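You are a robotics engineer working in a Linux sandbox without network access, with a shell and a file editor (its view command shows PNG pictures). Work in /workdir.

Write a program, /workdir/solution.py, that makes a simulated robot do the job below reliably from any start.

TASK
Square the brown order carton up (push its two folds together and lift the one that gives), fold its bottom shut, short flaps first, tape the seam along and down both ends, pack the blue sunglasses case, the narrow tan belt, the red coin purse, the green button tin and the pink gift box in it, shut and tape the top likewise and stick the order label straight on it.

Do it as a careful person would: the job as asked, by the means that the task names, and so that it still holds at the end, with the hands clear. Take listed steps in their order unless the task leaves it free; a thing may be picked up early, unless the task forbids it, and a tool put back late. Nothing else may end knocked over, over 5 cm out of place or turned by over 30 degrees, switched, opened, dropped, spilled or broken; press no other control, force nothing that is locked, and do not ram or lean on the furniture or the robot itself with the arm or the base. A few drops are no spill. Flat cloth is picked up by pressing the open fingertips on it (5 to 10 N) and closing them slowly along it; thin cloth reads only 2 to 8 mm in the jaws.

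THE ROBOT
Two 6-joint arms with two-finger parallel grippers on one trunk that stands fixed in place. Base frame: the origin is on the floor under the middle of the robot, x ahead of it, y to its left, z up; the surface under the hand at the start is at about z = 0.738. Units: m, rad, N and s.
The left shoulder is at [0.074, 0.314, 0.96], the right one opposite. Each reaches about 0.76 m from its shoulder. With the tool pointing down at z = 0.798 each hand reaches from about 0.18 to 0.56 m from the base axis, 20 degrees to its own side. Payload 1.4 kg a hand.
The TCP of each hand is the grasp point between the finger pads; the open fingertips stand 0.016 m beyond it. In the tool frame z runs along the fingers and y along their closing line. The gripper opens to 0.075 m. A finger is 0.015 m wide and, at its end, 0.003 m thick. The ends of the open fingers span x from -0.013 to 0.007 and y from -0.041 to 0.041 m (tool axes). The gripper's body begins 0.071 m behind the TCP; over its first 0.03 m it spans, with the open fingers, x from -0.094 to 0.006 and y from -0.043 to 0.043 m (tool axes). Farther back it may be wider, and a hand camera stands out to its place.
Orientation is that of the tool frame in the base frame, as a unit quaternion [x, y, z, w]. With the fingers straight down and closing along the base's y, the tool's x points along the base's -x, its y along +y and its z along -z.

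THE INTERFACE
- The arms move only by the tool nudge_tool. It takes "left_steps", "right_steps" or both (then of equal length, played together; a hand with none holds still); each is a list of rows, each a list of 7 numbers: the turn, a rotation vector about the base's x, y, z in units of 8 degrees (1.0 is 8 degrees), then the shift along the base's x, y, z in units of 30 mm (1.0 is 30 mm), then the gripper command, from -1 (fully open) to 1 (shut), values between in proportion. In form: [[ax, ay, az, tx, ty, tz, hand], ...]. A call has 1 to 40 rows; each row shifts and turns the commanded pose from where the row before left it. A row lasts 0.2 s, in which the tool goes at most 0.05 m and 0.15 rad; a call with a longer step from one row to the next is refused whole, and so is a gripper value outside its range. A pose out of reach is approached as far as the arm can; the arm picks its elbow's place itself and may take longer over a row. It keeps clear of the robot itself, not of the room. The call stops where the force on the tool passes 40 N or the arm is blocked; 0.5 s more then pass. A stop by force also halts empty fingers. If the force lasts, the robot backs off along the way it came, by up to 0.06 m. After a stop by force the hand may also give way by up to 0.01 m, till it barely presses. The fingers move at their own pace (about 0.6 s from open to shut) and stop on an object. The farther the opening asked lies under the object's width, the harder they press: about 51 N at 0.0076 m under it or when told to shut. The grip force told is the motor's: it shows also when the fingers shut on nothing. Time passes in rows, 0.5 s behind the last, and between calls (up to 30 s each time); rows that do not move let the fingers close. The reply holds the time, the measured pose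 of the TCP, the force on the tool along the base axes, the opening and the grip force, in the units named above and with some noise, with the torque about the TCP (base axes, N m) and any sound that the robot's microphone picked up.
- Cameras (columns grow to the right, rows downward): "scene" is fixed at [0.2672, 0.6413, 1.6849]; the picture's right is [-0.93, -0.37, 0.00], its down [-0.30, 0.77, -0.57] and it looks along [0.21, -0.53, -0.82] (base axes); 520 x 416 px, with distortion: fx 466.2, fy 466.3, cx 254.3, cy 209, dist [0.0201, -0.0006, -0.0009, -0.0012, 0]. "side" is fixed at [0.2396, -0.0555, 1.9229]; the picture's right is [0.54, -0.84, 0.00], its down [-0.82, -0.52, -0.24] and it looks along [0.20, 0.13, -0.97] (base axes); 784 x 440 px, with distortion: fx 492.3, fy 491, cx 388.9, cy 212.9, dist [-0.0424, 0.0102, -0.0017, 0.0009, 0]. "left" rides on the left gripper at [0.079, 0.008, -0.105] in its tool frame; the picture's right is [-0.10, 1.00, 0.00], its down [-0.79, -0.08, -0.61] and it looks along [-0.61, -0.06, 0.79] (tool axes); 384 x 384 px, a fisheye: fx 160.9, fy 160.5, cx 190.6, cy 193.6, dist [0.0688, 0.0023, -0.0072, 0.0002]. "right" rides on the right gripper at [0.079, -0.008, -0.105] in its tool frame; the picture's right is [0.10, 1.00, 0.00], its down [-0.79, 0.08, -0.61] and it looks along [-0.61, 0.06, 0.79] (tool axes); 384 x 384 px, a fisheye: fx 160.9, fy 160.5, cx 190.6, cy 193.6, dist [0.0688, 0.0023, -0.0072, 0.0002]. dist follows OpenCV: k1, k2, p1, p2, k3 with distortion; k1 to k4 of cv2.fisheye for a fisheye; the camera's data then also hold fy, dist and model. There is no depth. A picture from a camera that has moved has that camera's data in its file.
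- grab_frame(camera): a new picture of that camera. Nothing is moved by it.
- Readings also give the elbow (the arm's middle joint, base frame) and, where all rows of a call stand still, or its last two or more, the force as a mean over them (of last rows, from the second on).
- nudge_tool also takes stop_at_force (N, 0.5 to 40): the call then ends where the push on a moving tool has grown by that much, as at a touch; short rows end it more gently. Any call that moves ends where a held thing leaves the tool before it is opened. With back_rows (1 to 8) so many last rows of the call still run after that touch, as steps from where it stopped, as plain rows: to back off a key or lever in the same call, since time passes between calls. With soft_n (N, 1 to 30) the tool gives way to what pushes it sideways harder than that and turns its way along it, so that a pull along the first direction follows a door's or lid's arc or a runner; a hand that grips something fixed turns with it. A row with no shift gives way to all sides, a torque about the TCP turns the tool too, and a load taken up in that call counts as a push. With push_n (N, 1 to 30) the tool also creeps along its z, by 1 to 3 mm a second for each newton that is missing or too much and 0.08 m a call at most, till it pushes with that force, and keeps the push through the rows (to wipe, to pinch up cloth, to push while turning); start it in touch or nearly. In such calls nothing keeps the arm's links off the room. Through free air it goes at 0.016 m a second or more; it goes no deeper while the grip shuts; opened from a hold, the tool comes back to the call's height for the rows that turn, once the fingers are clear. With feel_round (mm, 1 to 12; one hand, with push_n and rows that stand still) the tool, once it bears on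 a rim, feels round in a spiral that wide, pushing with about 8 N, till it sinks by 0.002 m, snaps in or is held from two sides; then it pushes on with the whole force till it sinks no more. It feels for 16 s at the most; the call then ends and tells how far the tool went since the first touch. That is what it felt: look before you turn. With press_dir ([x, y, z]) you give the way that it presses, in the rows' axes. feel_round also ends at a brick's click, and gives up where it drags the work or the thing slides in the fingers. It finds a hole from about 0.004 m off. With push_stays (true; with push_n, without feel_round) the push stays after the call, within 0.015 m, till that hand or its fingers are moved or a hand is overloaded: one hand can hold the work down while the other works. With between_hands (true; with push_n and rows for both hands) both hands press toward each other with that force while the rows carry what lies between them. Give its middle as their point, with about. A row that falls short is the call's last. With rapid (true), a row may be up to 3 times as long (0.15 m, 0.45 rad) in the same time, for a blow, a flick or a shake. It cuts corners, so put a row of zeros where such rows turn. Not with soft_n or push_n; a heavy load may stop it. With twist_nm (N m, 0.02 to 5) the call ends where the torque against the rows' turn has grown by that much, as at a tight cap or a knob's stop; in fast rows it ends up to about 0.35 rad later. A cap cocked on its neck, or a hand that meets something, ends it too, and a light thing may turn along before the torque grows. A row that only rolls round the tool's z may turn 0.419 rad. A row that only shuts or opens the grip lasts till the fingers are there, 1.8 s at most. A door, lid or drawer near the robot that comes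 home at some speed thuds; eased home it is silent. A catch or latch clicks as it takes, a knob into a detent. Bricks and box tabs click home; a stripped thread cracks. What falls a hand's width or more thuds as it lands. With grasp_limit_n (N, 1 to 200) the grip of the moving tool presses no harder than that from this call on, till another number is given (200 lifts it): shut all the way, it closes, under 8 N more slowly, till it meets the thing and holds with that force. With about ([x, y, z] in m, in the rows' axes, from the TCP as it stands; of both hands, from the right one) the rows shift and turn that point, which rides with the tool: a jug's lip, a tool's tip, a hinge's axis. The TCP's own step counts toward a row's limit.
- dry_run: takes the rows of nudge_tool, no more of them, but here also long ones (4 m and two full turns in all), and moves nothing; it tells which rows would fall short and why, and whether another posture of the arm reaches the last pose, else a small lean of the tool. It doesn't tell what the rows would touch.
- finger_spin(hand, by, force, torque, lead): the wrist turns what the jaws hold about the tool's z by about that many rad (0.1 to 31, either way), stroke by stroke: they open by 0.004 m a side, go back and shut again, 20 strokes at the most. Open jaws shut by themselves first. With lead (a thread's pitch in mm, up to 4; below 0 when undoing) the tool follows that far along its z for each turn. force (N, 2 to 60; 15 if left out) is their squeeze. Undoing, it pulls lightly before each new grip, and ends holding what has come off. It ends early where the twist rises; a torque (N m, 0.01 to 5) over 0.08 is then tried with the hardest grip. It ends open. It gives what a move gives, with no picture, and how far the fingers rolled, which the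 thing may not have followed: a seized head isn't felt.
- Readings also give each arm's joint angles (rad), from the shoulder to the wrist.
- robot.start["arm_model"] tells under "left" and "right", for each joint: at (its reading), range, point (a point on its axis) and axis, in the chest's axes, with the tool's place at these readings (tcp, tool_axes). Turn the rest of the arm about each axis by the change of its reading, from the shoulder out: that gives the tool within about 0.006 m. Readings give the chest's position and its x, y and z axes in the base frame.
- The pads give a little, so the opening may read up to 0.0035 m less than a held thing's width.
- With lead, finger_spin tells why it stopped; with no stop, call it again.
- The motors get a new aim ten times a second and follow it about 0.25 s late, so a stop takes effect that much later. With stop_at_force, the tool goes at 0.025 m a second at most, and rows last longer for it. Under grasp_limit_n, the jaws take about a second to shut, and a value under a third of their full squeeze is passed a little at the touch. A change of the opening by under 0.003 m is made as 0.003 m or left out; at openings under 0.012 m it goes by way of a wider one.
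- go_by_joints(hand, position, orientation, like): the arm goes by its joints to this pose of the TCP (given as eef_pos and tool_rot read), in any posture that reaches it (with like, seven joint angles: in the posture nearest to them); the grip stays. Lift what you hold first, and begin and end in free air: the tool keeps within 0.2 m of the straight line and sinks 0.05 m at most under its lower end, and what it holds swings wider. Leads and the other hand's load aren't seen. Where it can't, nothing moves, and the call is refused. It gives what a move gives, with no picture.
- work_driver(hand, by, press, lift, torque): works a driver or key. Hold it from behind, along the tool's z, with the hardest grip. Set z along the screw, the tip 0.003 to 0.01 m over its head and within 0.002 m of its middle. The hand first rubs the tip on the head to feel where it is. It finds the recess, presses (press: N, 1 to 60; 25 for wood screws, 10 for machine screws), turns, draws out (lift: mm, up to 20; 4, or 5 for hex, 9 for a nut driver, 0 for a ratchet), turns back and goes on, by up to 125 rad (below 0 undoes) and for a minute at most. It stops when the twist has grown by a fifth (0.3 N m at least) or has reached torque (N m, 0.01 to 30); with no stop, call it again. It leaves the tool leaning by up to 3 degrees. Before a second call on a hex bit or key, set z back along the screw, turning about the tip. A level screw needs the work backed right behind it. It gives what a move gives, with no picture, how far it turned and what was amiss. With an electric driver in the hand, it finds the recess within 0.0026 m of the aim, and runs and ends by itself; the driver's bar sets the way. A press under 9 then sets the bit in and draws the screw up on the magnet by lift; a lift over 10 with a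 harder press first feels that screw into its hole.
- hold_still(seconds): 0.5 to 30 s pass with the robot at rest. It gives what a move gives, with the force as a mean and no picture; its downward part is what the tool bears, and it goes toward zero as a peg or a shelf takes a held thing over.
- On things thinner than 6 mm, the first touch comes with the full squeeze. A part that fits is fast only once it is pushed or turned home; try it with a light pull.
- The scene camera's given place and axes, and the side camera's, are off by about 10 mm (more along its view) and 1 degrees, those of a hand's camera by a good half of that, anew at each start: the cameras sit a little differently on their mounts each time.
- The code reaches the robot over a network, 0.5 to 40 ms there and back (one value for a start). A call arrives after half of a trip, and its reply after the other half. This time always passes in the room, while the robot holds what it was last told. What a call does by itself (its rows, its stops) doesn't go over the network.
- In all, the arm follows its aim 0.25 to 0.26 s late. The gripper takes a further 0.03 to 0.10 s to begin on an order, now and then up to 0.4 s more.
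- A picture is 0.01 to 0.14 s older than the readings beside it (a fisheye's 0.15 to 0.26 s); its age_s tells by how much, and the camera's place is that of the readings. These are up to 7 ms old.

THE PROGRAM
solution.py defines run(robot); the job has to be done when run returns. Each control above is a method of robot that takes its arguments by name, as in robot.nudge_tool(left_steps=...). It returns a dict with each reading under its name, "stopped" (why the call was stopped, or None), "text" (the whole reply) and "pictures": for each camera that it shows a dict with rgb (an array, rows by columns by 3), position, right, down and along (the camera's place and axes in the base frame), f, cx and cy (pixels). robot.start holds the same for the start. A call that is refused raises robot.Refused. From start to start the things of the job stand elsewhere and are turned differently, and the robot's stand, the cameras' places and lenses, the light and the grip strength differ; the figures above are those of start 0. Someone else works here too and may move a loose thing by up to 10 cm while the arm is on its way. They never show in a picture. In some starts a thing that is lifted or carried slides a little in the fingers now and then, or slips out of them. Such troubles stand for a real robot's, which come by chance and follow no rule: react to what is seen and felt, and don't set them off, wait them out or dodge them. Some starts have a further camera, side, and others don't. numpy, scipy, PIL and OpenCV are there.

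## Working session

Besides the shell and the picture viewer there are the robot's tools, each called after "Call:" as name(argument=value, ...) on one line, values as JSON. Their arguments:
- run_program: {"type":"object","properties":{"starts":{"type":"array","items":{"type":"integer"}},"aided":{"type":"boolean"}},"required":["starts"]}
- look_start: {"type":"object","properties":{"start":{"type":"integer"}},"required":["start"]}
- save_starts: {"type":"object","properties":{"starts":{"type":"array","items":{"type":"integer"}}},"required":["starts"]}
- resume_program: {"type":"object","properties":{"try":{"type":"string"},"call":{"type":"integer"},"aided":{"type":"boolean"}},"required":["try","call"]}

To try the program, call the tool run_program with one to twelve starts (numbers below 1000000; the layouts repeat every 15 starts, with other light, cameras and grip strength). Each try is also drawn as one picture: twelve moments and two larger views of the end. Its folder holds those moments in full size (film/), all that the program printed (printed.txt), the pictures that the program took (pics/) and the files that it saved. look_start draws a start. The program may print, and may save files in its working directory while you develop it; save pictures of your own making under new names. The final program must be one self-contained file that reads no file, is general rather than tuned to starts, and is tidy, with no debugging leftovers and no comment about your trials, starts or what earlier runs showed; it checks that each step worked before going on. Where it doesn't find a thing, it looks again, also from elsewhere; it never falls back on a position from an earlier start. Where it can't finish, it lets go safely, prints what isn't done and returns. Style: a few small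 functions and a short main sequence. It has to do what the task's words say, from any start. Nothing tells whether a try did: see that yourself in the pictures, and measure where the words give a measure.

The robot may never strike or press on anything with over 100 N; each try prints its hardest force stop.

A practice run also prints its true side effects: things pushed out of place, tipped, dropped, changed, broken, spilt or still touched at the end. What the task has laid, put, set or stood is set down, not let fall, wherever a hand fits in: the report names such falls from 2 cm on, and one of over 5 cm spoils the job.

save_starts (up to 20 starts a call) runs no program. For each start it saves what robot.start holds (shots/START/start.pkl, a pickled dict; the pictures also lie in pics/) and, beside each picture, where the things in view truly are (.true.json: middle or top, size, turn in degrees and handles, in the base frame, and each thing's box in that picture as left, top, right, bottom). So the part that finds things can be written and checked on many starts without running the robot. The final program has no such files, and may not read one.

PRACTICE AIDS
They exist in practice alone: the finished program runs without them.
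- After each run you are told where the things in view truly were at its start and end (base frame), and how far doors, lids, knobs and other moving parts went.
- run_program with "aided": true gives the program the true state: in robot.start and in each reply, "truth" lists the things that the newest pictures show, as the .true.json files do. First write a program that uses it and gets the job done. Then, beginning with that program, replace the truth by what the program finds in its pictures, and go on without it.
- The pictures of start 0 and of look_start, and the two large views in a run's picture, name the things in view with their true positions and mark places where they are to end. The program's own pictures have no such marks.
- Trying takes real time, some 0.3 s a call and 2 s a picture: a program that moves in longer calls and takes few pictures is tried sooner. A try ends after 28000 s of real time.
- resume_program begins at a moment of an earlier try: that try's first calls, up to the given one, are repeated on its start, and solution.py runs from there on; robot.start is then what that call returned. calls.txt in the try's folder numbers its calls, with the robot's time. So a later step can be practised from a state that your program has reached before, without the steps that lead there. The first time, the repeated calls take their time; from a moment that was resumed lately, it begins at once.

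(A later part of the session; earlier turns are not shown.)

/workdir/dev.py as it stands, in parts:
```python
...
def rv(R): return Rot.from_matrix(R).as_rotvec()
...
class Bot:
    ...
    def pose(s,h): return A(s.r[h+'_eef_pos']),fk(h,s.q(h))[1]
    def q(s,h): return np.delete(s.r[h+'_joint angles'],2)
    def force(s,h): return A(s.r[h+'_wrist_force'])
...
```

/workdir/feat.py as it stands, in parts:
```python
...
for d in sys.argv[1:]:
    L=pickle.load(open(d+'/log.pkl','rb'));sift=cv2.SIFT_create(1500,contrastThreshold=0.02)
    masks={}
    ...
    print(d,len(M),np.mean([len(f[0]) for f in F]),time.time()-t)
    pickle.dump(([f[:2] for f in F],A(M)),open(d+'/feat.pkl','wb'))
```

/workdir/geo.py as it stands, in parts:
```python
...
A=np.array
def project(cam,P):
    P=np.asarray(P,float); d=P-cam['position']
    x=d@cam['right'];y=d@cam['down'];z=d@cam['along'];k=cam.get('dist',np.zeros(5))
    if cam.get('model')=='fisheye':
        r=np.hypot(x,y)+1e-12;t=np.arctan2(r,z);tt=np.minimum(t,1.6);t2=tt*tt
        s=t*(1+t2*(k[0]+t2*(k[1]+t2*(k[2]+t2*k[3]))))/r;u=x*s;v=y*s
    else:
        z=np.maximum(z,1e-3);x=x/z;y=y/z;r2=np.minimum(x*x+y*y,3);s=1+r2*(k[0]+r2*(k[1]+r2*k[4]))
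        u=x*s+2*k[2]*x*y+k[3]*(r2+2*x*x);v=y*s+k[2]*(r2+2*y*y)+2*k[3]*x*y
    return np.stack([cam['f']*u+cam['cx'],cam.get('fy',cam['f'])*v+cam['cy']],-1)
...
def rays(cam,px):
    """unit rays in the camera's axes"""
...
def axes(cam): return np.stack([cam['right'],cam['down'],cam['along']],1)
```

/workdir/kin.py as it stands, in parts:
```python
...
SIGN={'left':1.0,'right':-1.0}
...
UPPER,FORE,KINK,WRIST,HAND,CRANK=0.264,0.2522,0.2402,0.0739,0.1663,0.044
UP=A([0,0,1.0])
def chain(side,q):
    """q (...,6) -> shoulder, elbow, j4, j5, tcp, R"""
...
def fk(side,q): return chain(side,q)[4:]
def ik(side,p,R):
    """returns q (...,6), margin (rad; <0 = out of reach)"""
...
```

View /workdir/tmp/a.png

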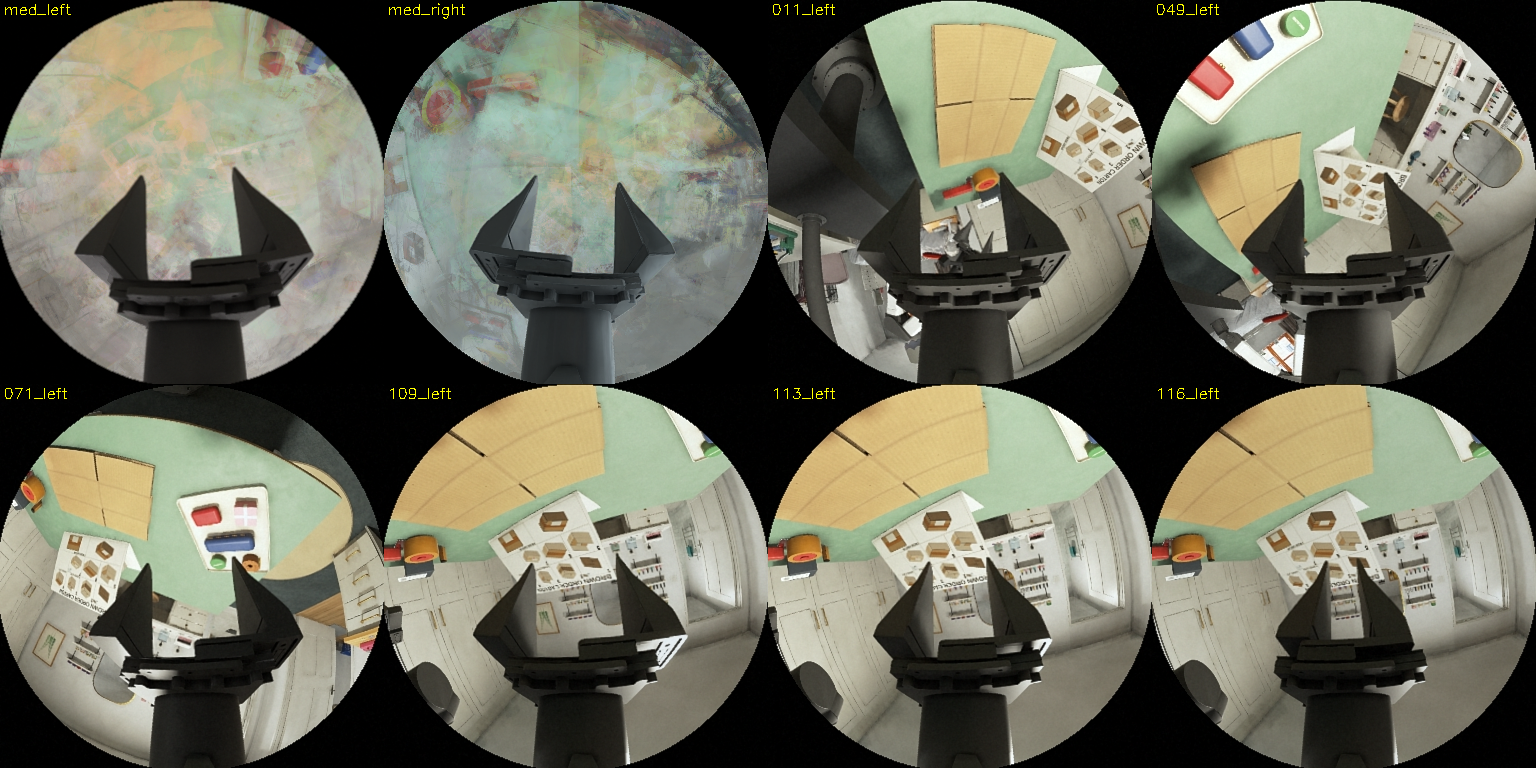

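```bash
cd /workdir; cat > ba.py <<'E'
from dev import *
import sys, scipy.sparse as sp
def solve(d):
    L=pickle.load(open(d+'/log.pkl','rb'));F,M=pickle.load(open(d+'/feat.pkl','rb'))
    idx=A([i if l['cam'] in SIGN else [x['cam'] for x in L].index(l['cam']) for i,l in enumerate(L)])
    P0=A([l['pic']['position'] for l in L]);R0=Rot.from_matrix([axes(l['pic']) for l in L]).as_matrix();n=len(L)
    ra=A([F[i][1][k] for i,k,_,_ in M]);rb=A([F[j][1][k] for _,_,j,k in M]);I=idx[M[:,0]];J=idx[M[:,2]]
    ok=np.linalg.norm(P0[I]-P0[J],axis=1)>0.03;ra,rb,I,J=ra[ok],rb[ok],I[ok],J[ok]
    P,R=P0.copy(),R0.copy();pri=np.tile([1/.01**2]*3+[1/.06**2]*3,n)
    for c in np.r_[np.geomspace(.05,.002,14),[.002]*10]:
        a=np.einsum('nij,nj->ni',R[I],ra);e=np.einsum('nij,nj->ni',R[J],rb);b=P[J]-P[I]
        pa=b-a*(a*b).sum(1)[:,None];pe=b-e*(e*b).sum(1)[:,None];den=np.sqrt((pa**2).sum(1)+(pe**2).sum(1))[:,None]
        x=np.cross(a,e);r=(b*x).sum(1)/den[:,0];dp=x/den-r[:,None]*(pa+pe)/den**2
        Jm=np.hstack([-dp,np.cross(a,np.cross(e,b))/den,dp,np.cross(e,np.cross(b,a))/den])
        w=1/(1+(r/c)**2)/c/(3 if c<.01 else 10)
        cols=np.hstack([6*I[:,None]+np.arange(6),6*J[:,None]+np.arange(6)])
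        S=sp.csr_matrix(((Jm*w[:,None]).ravel(),cols.ravel(),np.arange(len(r)+1)*12),shape=(len(r),6*n))
        cur=np.hstack([P-P0,rv(R@R0.transpose(0,2,1))]).ravel();H=(S.T@S).toarray()
        dx=-np.linalg.solve(H+np.diag(pri),S.T@(r*w)+pri*cur).reshape(n,6)
        P+=dx[:,:3];R=Rot.from_rotvec(dx[:,3:]).as_matrix()@R
    print(d,len(r),(abs(r)<.004).mean(),np.median(abs(r))*160)
    pickle.dump((P,R,H),open(d+'/ba.pkl','wb'))
    return L,P,R,P0,R0
if __name__=='__main__':
  for d in sys.argv[1:]:
    L,P,R,P0,R0=solve(d)
    if '4' in d[-1]:
     for h in('scene','left','right'):
      for i in [i for i,l in enumerate(L) if l['cam']==h][:1 if h=='scene' else 14]:
        print(h,((P[i]-P0[i])*1000).round(1),deg(rv(R[i]@R0[i].T)).round(2),np.delete(L[i]['read'].get(h+'_joint angles',[0]*7),2).round(2))
E
python3 ba.py runs/005_start*
```

```text
runs/005_start13 90850 0.6953769950467804 0.21155600284248893
runs/005_start4 82044 0.6701160352981327 0.2379955020611331
scene [-4.4 14.4  5.2] [-0.77 -0.83 -2.68] [0 0 0 0 0 0]
left [6.7 2.3 0.7] [-1.11  1.1   0.13] [-1.05  0.39  1.45  1.3   1.58 -1.05]
left [-0.4 -1.8  0.7] [-1.29  2.15  0.36] [-0.71  0.27  2.09  0.31  0.6  -0.47]
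left [0.  2.3 3.9] [0.53 0.97 0.68] [ 0.21 -0.21  1.95  1.    1.13 -1.31]
left [ 3.6 -1.3  5.2] [ 1.09 -0.01 -0.77] [ 0.01  0.07  1.83  1.32  1.32 -1.12]
left [-4.9 -0.4  3.4] [ 0.46 -0.62 -0.01] [ 0.78 -0.28  2.08  0.67  2.28  0.67]
left [-2.4 -1.8  2.4] [-0.7   2.41  0.51] [-0.58 -0.28  2.18  0.71  0.55 -0.55]
left [ 1.2 -5.2  4.2] [ 1.17  1.03 -0.42] [0.08 0.7  0.92 1.36 0.9  0.69]
left [ 1.9 -5.6  5. ] [ 1.28  1.63 -0.06] [0.08 0.7  0.91 1.37 0.91 0.69]
left [ 3.3 -5.1  2.9] [ 1.03  1.42 -0.14] [0.08 0.7  0.91 1.37 0.9  0.68]
left [ 2.5 -5.1  4.1] [ 1.26  1.42 -0.11] [0.08 0.7  0.91 1.37 0.9  0.68]
left [ 5.2 -4.5  3.8] [ 0.05  1.87 -0.03] [-0.31  0.52  1.14  1.23  1.06  0.65]
left [ 5.6 -0.6  4.8] [-0.3   2.28  0.12] [-0.51  0.5   1.22  1.35  0.91 -0.18]
left [0.8 0.1 1.3] [-1.35  2.04  0.99] [-0.21  0.05  1.91  0.36  1.19 -1.48]
left [ 3.  -3.8  2.4] [-0.61  1.76  0.1 ] [-0.59  0.07  2.25  0.2   0.86  0.62]
right [-1.5  0.4 -6.5] [-1.05 -1.29  2.09] [0.89 0.54 1.23 1.36 1.58 0.89]
right [-3.4  6.   3. ] [-2.67 -1.11  1.7 ] [-0.6   0.39  1.73  1.25  0.63 -1.28]
right [ 7.2 -6.7 -7.6] [-3.68 -1.15  0.3 ] [ 0.27 -0.26  2.37  0.14  1.58  1.5 ]
right [ 6.1  1.3 -6.6] [-3.05 -1.43 -0.11] [-0.   -0.01  1.86  0.66  1.17  0.81]
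right [ 6.7  1.4 -0.5] [-2.42 -0.34  0.69] [ 0.83 -0.02  1.98  0.63  2.22 -0.  ]
right [-5.9  1.9 -5. ] [-2.42  0.14  1.55] [-0.18  0.5   1.15  1.25  1.54 -1.09]
right [ 5.8 -0.2  3.5] [-3.63 -0.11  0.5 ] [-0.26 -0.58  2.55  0.39  1.23 -0.41]
right [3.1 1.2 2.4] [-3.06 -0.21  0.39] [-0.26 -0.59  2.56  0.39  1.24 -0.4 ]
right [ 3.8 -0.3  2.2] [-3.2  -0.74  0.4 ] [-0.26 -0.6   2.56  0.38  1.24 -0.41]
right [ 3.  -0.   2.6] [-3.25 -0.46  0.25] [-0.26 -0.6   2.56  0.38  1.23 -0.41]
right [ 5.3 -0.9 -4.2] [-2.53 -1.15  1.31] [0.31 0.24 1.74 0.61 1.55 0.13]
right [ 2.8  5.2 -4.1] [-3.22 -2.47  0.87] [-0.02 -0.03  2.25  0.6   0.84  0.21]
right [-7.8  8.5  3.2] [-2.55 -0.98  0.44] [-0.21  0.23  2.08  0.43  0.71 -1.45]
right [ 6.3  2.  -2.1] [-3.31 -2.07 -0.4 ] [-0.21  0.4   1.95  0.    0.74  0.56]
runs/005_start8 81262 0.6649848637739657 0.25614252833908413
```

```bash
cd /workdir; cat > fitm.py <<'E'
from dev import *
import sys
from scipy.optimize import least_squares
def joints(h,q):
    sh,el,j4,j5,p,R=chain(h,q);s=SIGN[h];a=-s*q[...,0]
    n=np.stack([-np.sin(a),np.cos(a),0*a],-1);f=(j5-j4)/WRIST
    ax=np.stack([-s*UP+0*n,n,n,n,s*np.cross(f,n),-s*R[...,2]],-2)
    pt=np.stack([A([.06,.3*s,.96])+0*n,sh,el,j4,j5,j5],-2)
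    return ax,pt,p,R
def grav(h,q):
    ax,pt,p,R=joints(h,q);T=np.zeros(q.shape)
    sh,el,j4,j5=[pt[...,i,:] for i in(1,2,3,4)]
    for k,m,c in((1,1.47,(sh+el)/2),(2,.98,(el+j4)/2),(3,.47,j4*.25+j5*.75),(4,.4,j5+.035*R[...,2]),(5,.6,j5+.08*R[...,2]+.006*R[...,0])):
        T[...,:k+1]+=(np.cross(c[...,None,:]-pt,-9.81*m*UP)*ax).sum(-1)[...,:k+1]
    return T
if __name__=='__main__':
 for d in sys.argv[1:]:
    L=pickle.load(open(d+'/log.pkl','rb'));P,R,H=pickle.load(open(d+'/ba.pkl','rb'));D={}
    for h in SIGN:
        I=[i for i,l in enumerate(L) if l['cam']==h];q=A([np.delete(L[i]['read'][h+'_joint angles'],2) for i in I])
        p,Rt=fk(h,q);P0=A([L[i]['pic']['position'] for i in I]);R0=Rot.from_matrix([axes(L[i]['pic']) for i in I]).as_matrix()
        mp=np.einsum('nji,nj->ni',Rt,P0-p);mR=Rot.from_matrix(Rt.transpose(0,2,1)@R0)
        print(h,mp.mean(0)*1000,mp.std(0)*1000,mR.mean().as_rotvec(),(mR*mR.mean().inv()).as_rotvec().std(0)*1000)
        mp=mp.mean(0);mR=mR.mean().as_matrix();Rt=R0@mR.T;q=ik(h,P0-Rt@mp,Rt)[0]
        D[h]=(I,q,mp,mR,grav(h,q))
    for mode in(0,1,2):
        def res(x,show=False):
            out=[];G=Rot.from_rotvec(x[3:6]).as_matrix()
            for k,h in enumerate(SIGN):
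                I,q,mp,mR,T=D[h];y=x[7+24*k:31+24*k]
                p,Rt=fk(h,q+y[:6]+(mode>0)*y[12:18]*T+(mode>1)*y[18:24]*np.tanh(T/.02))
                pc=p+Rt@(mp+y[6:9]);Rc=Rt@Rot.from_rotvec(y[9:12]).as_matrix()@mR
                ep=pc-(((P[I]-[.3,0,1])*(1+x[6]))@G.T+[.3,0,1]+x[:3]);er=rv(Rc@(G@R[I]).transpose(0,2,1))
                out+=[ep.ravel()/.001,er.ravel()/.003,y/np.repeat([.03,.03,.005,.01,.02,.02,.005,.005],3)]
                if show:print(mode,h,'res',(ep.std(0)*1000).round(1),deg(er.std(0)).round(2),*(['off',deg(y[:6]).round(1),'mnt',(y[6:9]*1000).round(1),deg(y[9:12]).round(1),'cmp',deg(y[12:18]).round(2),'bl',deg(y[18:]).round(2)] if mode==2 else []))
            return np.concatenate(out)
        x=least_squares(res,np.zeros(55),loss='soft_l1').x;res(x,True)
    print('gauge',x[:3]*1000,deg(x[3:6]),x[6])
E
python3 fitm.py runs/005_start*
```

```text
left [  79.455    8.216 -104.769] [0.21  0.187 0.182] [-0.497 -0.548  1.602] [1.352 0.794 0.98 ]
right [  79.783   -9.049 -105.599] [0.28  0.255 0.206] [-0.533 -0.484  1.415] [1.117 1.04  0.722]
0 left res [1.6 2.4 1.9] [0.5  0.67 0.63]
0 right res [0.9 1.3 1. ] [0.31 0.28 0.25]
1 left res [1.5 2.3 1.7] [0.42 0.58 0.55]
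1 right res [0.9 1.2 0.9] [0.26 0.26 0.23]
2 left res [1.6 2.3 1.7] [0.41 0.54 0.53] off [ 0.5 -0.7 -0.6 -2.4 -1.1 -2.3] mnt [-1.1  7.9  2.8] [-0.1 -0.6  0. ] cmp [0.   0.1  0.16 0.45 2.42 0.05] bl [ 0.   -0.02 -0.01  0.27 -0.14  0.45]
2 right res [0.9 1.2 0.9] [0.24 0.27 0.22] off [-1.3  0.2  0.3 -0.7 -1.3 -0.1] mnt [ 2.8  1.9 -4.7] [ 0.1 -0.6 -0.1] cmp [-0.    0.03  0.15  0.24  0.52  0.05] bl [-0.    0.    0.01 -0.    0.1   0.12]
gauge [ 1.049 -0.769 -3.597] [ 0.27  -0.504 -1.289] 0.008284847435861088
left [  79.379    8.265 -104.744] [0.32  0.287 0.22 ] [-0.496 -0.547  1.601] [1.038 1.22  0.829]
right [  79.708   -9.091 -105.53 ] [0.279 0.196 0.189] [-0.533 -0.483  1.416] [1.37  0.852 0.959]
0 left res [1.1 1.2 1.2] [0.28 0.34 0.33]
0 right res [1.5 1.1 1.8] [0.35 0.3  0.28]
1 left res [1.  1.1 0.9] [0.23 0.28 0.3 ]
1 right res [1.5 1.1 1.9] [0.27 0.27 0.21]
2 left res [1.  1.1 1. ] [0.21 0.27 0.28] off [0.2 0.4 0.4 0.3 1.2 1.2] mnt [ 0.9 -0.  -2.4] [-0.1 -0.1 -0.1] cmp [-0.    0.04 -0.05  0.28  0.63  0.14] bl [ 0.    0.01  0.01  0.13 -0.    0.23]
2 right res [1.5 1.1 1.8] [0.27 0.27 0.2 ] off [ 0.4 -0.2  0.1 -0.5  1.2 -2.6] mnt [-6.7  5.1 13.4] [-0.3 -0.2 -0.3] cmp [0.   0.06 0.1  0.05 1.81 0.08] bl [ 0.   -0.01  0.    0.1  -0.01  0.39]
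gauge [ 2.152  2.083 -6.818] [0.35  0.488 1.08 ] -0.0019857415079481285
left [  79.364    8.202 -104.712] [0.198 0.207 0.202] [-0.496 -0.548  1.602] [0.862 1.059 0.916]
right [  79.707   -9.211 -105.562] [0.313 0.214 0.227] [-0.533 -0.484  1.416] [1.17  1.162 1.089]
0 left res [1.6 2.1 1.7] [0.45 0.65 0.61]
0 right res [1.5 1.5 1.1] [0.34 0.36 0.35]
1 left res [1.6 2.  1.6] [0.39 0.62 0.55]
1 right res [1.4 1.6 1.1] [0.3  0.35 0.32]
2 left res [1.6 2.  1.7] [0.37 0.61 0.5 ] off [-0.1  0.   0.3 -0.3  0.1  0.7] mnt [-7.7  1.6  3.6] [-0.4 -0.4 -0.1] cmp [-0.    0.09  0.06  0.15  1.8   0.06] bl [-0.    0.    0.01  0.19 -0.13  0.52]
2 right res [1.4 1.5 1.1] [0.29 0.35 0.3 ] off [-0.9  0.4  0.9 -0.3 -2.7 -0.4] mnt [ 2.5  1.  -5.4] [ 1.3  0.4 -0.1] cmp [0.   0.03 0.   0.27 0.24 0.09] bl [0.   0.01 0.02 0.06 0.15 0.25]
gauge [-1.373 -1.545 -4.68 ] [-0.006  1.181 -0.454] -7.430966089055021e-05
```

```bash
cd /workdir; cat > fitm2.py <<'E'
from fitm import *
for d in sys.argv[1:]:
    L=pickle.load(open(d+'/log.pkl','rb'));P,R,H=pickle.load(open(d+'/ba.pkl','rb'))
    for h in SIGN:
        I=[i for i,l in enumerate(L) if l['cam']==h][:-3];q=A([np.delete(L[i]['read'][h+'_joint angles'],2) for i in I])
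        p,Rt=fk(h,q);P0=A([L[i]['pic']['position'] for i in I]);R0=Rot.from_matrix([axes(L[i]['pic']) for i in I]).as_matrix()
        e=np.hstack([(P[I]-P0)/.001,rv(R[I]@R0.transpose(0,2,1))/.003]);ax,pt,_,_=joints(h,q);T=grav(h,q)
        tw=lambda a,c:np.hstack([np.cross(a,P0-c)/.001,a/.003]);tr=lambda a:np.hstack([a/.001,0*a])
        J=[tw(ax[:,k],pt[:,k]) for k in range(6)];E=[0*p+x for x in np.eye(3)]
        dq=np.diff(q,axis=0,prepend=q[:1])
        for k in(7,15): dq[k]=-A([1,-.5,.5,1,1,1]);dq[k+1]=dq[k+2]=-dq[k]
        base=J+[tr(Rt[...,k]) for k in range(3)]+[tw(Rt[...,k],P0) for k in range(3)]+[tr(x) for x in E]+[tw(x,pt[:,0]) for x in E]+[tr(P0-P0.mean(0))]
        per=lambda X:[J[k]*X[:,k:k+1] for k in range(6)]
        sets=dict(cmp=per(T),bl=per(np.tanh(T/.02)),dir=per(np.tanh(dq/.02)),gain=per(q),s1=per(np.sin(q))+per(np.cos(q)),s2=per(np.sin(2*q))+per(np.cos(2*q)))
        def fit(ks):
            B=A([c.ravel() for c in base+sum([sets[k] for k in ks],[])]).T
            x=np.linalg.solve(B.T@B+np.eye(B.shape[1])*100,B.T@e.ravel());return np.sqrt(((B@x-e.ravel())**2).sum()/(e.size-np.linalg.matrix_rank(B))),x[len(base):]
        print(d[-3:],h,*['%s %.2f,'%('+'.join(k),fit(k)[0]) for k in([],['cmp'],['cmp','bl'],['cmp','dir'],['cmp','gain'],['cmp','s1'],['cmp','s2'],['cmp','bl','dir'],['cmp','bl','dir','s1'])])
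        print('    ',deg(fit(['cmp','bl','dir'])[1]).round(2))
E
python3 fitm2.py runs/005_start*
```

```text
t13 left  3.10, cmp 2.69, cmp+bl 2.68, cmp+dir 1.96, cmp+gain 2.56, cmp+s1 2.56, cmp+s2 2.55, cmp+bl+dir 1.96, cmp+bl+dir+s1 1.82,
     [ 0.    0.09  0.3   0.51  2.23  1.28  0.   -0.03 -0.81  0.19 -0.18  0.12 -0.37 -0.16 -0.08 -0.28 -0.35 -0.56]
t13 right  1.47, cmp 1.36, cmp+bl 1.37, cmp+dir 1.10, cmp+gain 1.32, cmp+s1 1.32, cmp+s2 1.33, cmp+bl+dir 1.10, cmp+bl+dir+s1 1.05,
     [ 0.    0.04  0.26  0.07  0.47  3.3   0.    0.15 -0.43  0.07  0.13 -0.15 -0.19 -0.14 -0.09 -0.14 -0.21 -0.24]
rt4 left  1.59, cmp 1.32, cmp+bl 1.32, cmp+dir 1.02, cmp+gain 1.23, cmp+s1 1.21, cmp+s2 1.25, cmp+bl+dir 1.02, cmp+bl+dir+s1 0.89,
     [ 0.    0.07  0.02  0.5   1.06  0.75  0.    0.09  0.1   0.07 -0.02  0.08 -0.14 -0.09  0.   -0.06 -0.16 -0.29]
rt4 right  1.61, cmp 1.48, cmp+bl 1.49, cmp+dir 1.20, cmp+gain 1.48, cmp+s1 1.48, cmp+s2 1.48, cmp+bl+dir 1.21, cmp+bl+dir+s1 1.20,
     [ 0.    0.04  0.25 -0.26  1.26 -1.06  0.   -0.06 -0.7   0.12 -0.03  0.14 -0.17 -0.04 -0.01 -0.13 -0.2  -0.29]
rt8 left  2.92, cmp 2.66, cmp+bl 2.66, cmp+dir 1.89, cmp+gain 2.57, cmp+s1 2.56, cmp+s2 2.58, cmp+bl+dir 1.88, cmp+bl+dir+s1 1.85,
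     [ 0.    0.05  0.22  0.22  2.29 -4.64  0.    0.29 -0.48  0.11 -0.26  0.31 -0.29 -0.2  -0.15 -0.3  -0.25 -0.63]
rt8 right  1.78, cmp 1.67, cmp+bl 1.68, cmp+dir 1.24, cmp+gain 1.58, cmp+s1 1.61, cmp+s2 1.65, cmp+bl+dir 1.24, cmp+bl+dir+s1 1.23,
     [ 0.    0.04  0.19 -0.13  0.72  2.04  0.    0.45 -0.69  0.18  0.05  0.01 -0.23 -0.11 -0.07 -0.2  -0.27 -0.34]
```

Call:
save_starts(starts=[15,16,17,18,19,20,21,22,23,24,25,26,27,28,29,30,31,32,33,34])

```text
shots/15: start.pkl, pics/000_scene.true.json, pics/000_right.true.json, pics/000_left.true.json, pics/000_side.true.json
shots/16: start.pkl, pics/000_scene.true.json, pics/000_right.true.json, pics/000_left.true.json, pics/000_side.true.json
shots/17: start.pkl, pics/000_scene.true.json, pics/000_right.true.json, pics/000_left.true.json, pics/000_side.true.json
shots/18: start.pkl, pics/000_scene.true.json, pics/000_right.true.json, pics/000_left.true.json, pics/000_side.true.json
shots/19: start.pkl, pics/000_scene.true.json, pics/000_right.true.json, pics/000_left.true.json, pics/000_side.true.json
shots/20: start.pkl, pics/000_scene.true.json, pics/000_right.true.json, pics/000_left.true.json, pics/000_side.true.json
shots/21: start.pkl, pics/000_scene.true.json, pics/000_right.true.json, pics/000_left.true.json, pics/000_side.true.json
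shots/22: start.pkl, pics/000_scene.true.json, pics/000_right.true.json, pics/000_left.true.json, pics/000_side.true.json
shots/23: start.pkl, pics/000_scene.true.json, pics/000_right.true.json, pics/000_left.true.json, pics/000_side.true.json
shots/24: start.pkl, pics/000_scene.true.json, pics/000_right.true.json, pics/000_left.true.json, pics/000_side.true.json
shots/25: start.pkl, pics/000_scene.true.json, pics/000_right.true.json, pics/000_left.true.json, pics/000_side.true.json
shots/26: start.pkl, pics/000_scene.true.json, pics/000_right.true.json, pics/000_left.true.json, pics/000_side.true.json
shots/27: start.pkl, pics/000_scene.true.json, pics/000_right.true.json, pics/000_left.true.json, pics/000_side.true.json
shots/28: start.pkl, pics/000_scene.true.json, pics/000_right.true.json, pics/000_left.true.json, pics/000_side.true.json
shots/29: start.pkl, pics/000_scene.true.json, pics/000_right.true.json, pics/000_left.true.json, pics/000_side.true.json
shots/30: start.pkl, pics/000_scene.true.json, pics/000_right.true.json, pics/000_left.true.json, pics/000_side.true.json
shots/31: start.pkl, pics/000_scene.true.json, pics/000_right.true.json, pics/000_left.true.json, pics/000_side.true.json
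shots/32: start.pkl, pics/000_scene.true.json, pics/000_right.true.json, pics/000_left.true.json, pics/000_side.true.json
shots/33: start.pkl, pics/000_scene.true.json, pics/000_right.true.json, pics/000_left.true.json, pics/000_side.true.json
shots/34: start.pkl, pics/000_scene.true.json, pics/000_right.true.json, pics/000_left.true.json, pics/000_side.true.json
```

Call:
save_starts(starts=[35,36,37,38,39,40,41,42,43,44,45,46,47,48,49,50,51,52,53,54])

```text
shots/35: start.pkl, pics/000_scene.true.json, pics/000_right.true.json, pics/000_left.true.json, pics/000_side.true.json
shots/36: start.pkl, pics/000_scene.true.json, pics/000_right.true.json, pics/000_left.true.json, pics/000_side.true.json
shots/37: start.pkl, pics/000_scene.true.json, pics/000_right.true.json, pics/000_left.true.json, pics/000_side.true.json
shots/38: start.pkl, pics/000_scene.true.json, pics/000_right.true.json, pics/000_left.true.json, pics/000_side.true.json
shots/39: start.pkl, pics/000_scene.true.json, pics/000_right.true.json, pics/000_left.true.json, pics/000_side.true.json
shots/40: start.pkl, pics/000_scene.true.json, pics/000_right.true.json, pics/000_left.true.json, pics/000_side.true.json
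shots/41: start.pkl, pics/000_scene.true.json, pics/000_right.true.json, pics/000_left.true.json, pics/000_side.true.json
shots/42: start.pkl, pics/000_scene.true.json, pics/000_right.true.json, pics/000_left.true.json, pics/000_side.true.json
shots/43: start.pkl, pics/000_scene.true.json, pics/000_right.true.json, pics/000_left.true.json, pics/000_side.true.json
shots/44: start.pkl, pics/000_scene.true.json, pics/000_right.true.json, pics/000_left.true.json, pics/000_side.true.json
shots/45: start.pkl, pics/000_scene.true.json, pics/000_right.true.json, pics/000_left.true.json, pics/000_side.true.json
shots/46: start.pkl, pics/000_scene.true.json, pics/000_right.true.json, pics/000_left.true.json, pics/000_side.true.json
shots/47: start.pkl, pics/000_scene.true.json, pics/000_right.true.json, pics/000_left.true.json, pics/000_side.true.json
shots/48: start.pkl, pics/000_scene.true.json, pics/000_right.true.json, pics/000_left.true.json, pics/000_side.true.json
shots/49: start.pkl, pics/000_scene.true.json, pics/000_right.true.json, pics/000_left.true.json, pics/000_side.true.json
shots/50: start.pkl, pics/000_scene.true.json, pics/000_right.true.json, pics/000_left.true.json, pics/000_side.true.json
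shots/51: start.pkl, pics/000_scene.true.json, pics/000_right.true.json, pics/000_left.true.json, pics/000_side.true.json
shots/52: start.pkl, pics/000_scene.true.json, pics/000_right.true.json, pics/000_left.true.json, pics/000_side.true.json
shots/53: start.pkl, pics/000_scene.true.json, pics/000_right.true.json, pics/000_left.true.json, pics/000_side.true.json
shots/54: start.pkl, pics/000_scene.true.json, pics/000_right.true.json, pics/000_left.true.json, pics/000_side.true.json
```

```bash
cd /workdir; cat > tips.py <<'E'
from dev import *
import json,glob
out={'left':[],'right':[]}
for s in range(55):
    d=pickle.load(open(f'shots/{s}/start.pkl','rb'))
    T={}
    for f in glob.glob(f'shots/{s}/pics/*.true.json'):
        for t in json.load(open(f))['things']: T[t['name']]=t
    if s%15 in(0,4) or 'side' not in d['pictures']:print(s,list(d['pictures']),T['order label']['centre'],T['pink gift box']['centre'],d['pictures']['left']['f'],d['pictures']['left']['rgb'].shape)
    for h in SIGN:
        c=d['pictures'][h];m=d['arm_model'][h];p,R=fk(h,np.delete(m['at'],2))
        g=cv2.resize(cv2.cvtColor(c['rgb'],cv2.COLOR_RGB2GRAY),None,fx=4,fy=4,interpolation=cv2.INTER_CUBIC);px=[]
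        for sy in(-1,1):
            u,v=(project(c,p+R@[0.005,sy*0.0385,0.014])*4).astype(int);W=g[v-90:v+110,u-90:u+90]
            bg=np.percentile(W[:120],30)
            if np.percentile(W[:30],1)<110 or bg<120:break
            n,lab,st,_=cv2.connectedComponentsWithStats((W<(bg+50)/2).astype(np.uint8));k=1+st[1:,4].argmax();yy,xx=np.nonzero(lab==k)
            px.append(((xx[yy<yy.min()+6].mean()+u-90-1.5)/4,(yy.min()-.5+v-90-1.5)/4))
        if len(px)<2:continue
        r=rays(c,px)@axes(c).T@R;o=R.T@(c['position']-p)
        r=r/np.hypot(r[:,0],r[:,2])[:,None];t=0.0775/(r[1,1]-r[0,1])
        out[h].append([*(o+t*r.mean(0))*1000,deg(np.diff(np.arctan2(r[:,0],r[:,2])))[0]])
for h in out:
    X=A(out[h]);print(h,len(X),X.mean(0),np.median(X,0),X.std(0))
E
python3 tips.py
```

```text
0 ['scene', 'right', 'left', 'side'] [0.49, -0.502, 0.813] [0.637, 0.476, 0.757] 160.9 (384, 384, 3)
4 ['scene', 'right', 'left', 'side'] [0.549, -0.458, 0.814] [0.419, 0.51, 0.758] 160.9 (384, 384, 3)
15 ['scene', 'right', 'left', 'side'] [0.49, -0.502, 0.805] [0.637, 0.476, 0.749] 160.9 (384, 384, 3)
19 ['scene', 'right', 'left', 'side'] [0.549, -0.458, 0.811] [0.419, 0.51, 0.755] 160.9 (384, 384, 3)
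30 ['scene', 'right', 'left', 'side'] [0.49, -0.502, 0.807] [0.637, 0.476, 0.751] 160.9 (384, 384, 3)
34 ['scene', 'right', 'left', 'side'] [0.549, -0.458, 0.81] [0.419, 0.51, 0.754] 160.9 (384, 384, 3)
45 ['scene', 'right', 'left', 'side'] [0.49, -0.502, 0.822] [0.637, 0.476, 0.766] 160.9 (384, 384, 3)
49 ['scene', 'right', 'left', 'side'] [0.549, -0.458, 0.806] [0.419, 0.51, 0.75] 160.9 (384, 384, 3)
left 22 [ 9.824  0.025 12.953  0.106] [ 8.58   0.146 11.489  0.002] [ 7.208  3.836 10.657  0.731]
right 12 [ 5.815  1.416 21.5   -0.654] [ 7.878  0.77  11.536 -0.231] [ 8.599  8.285 20.924  0.934]
```

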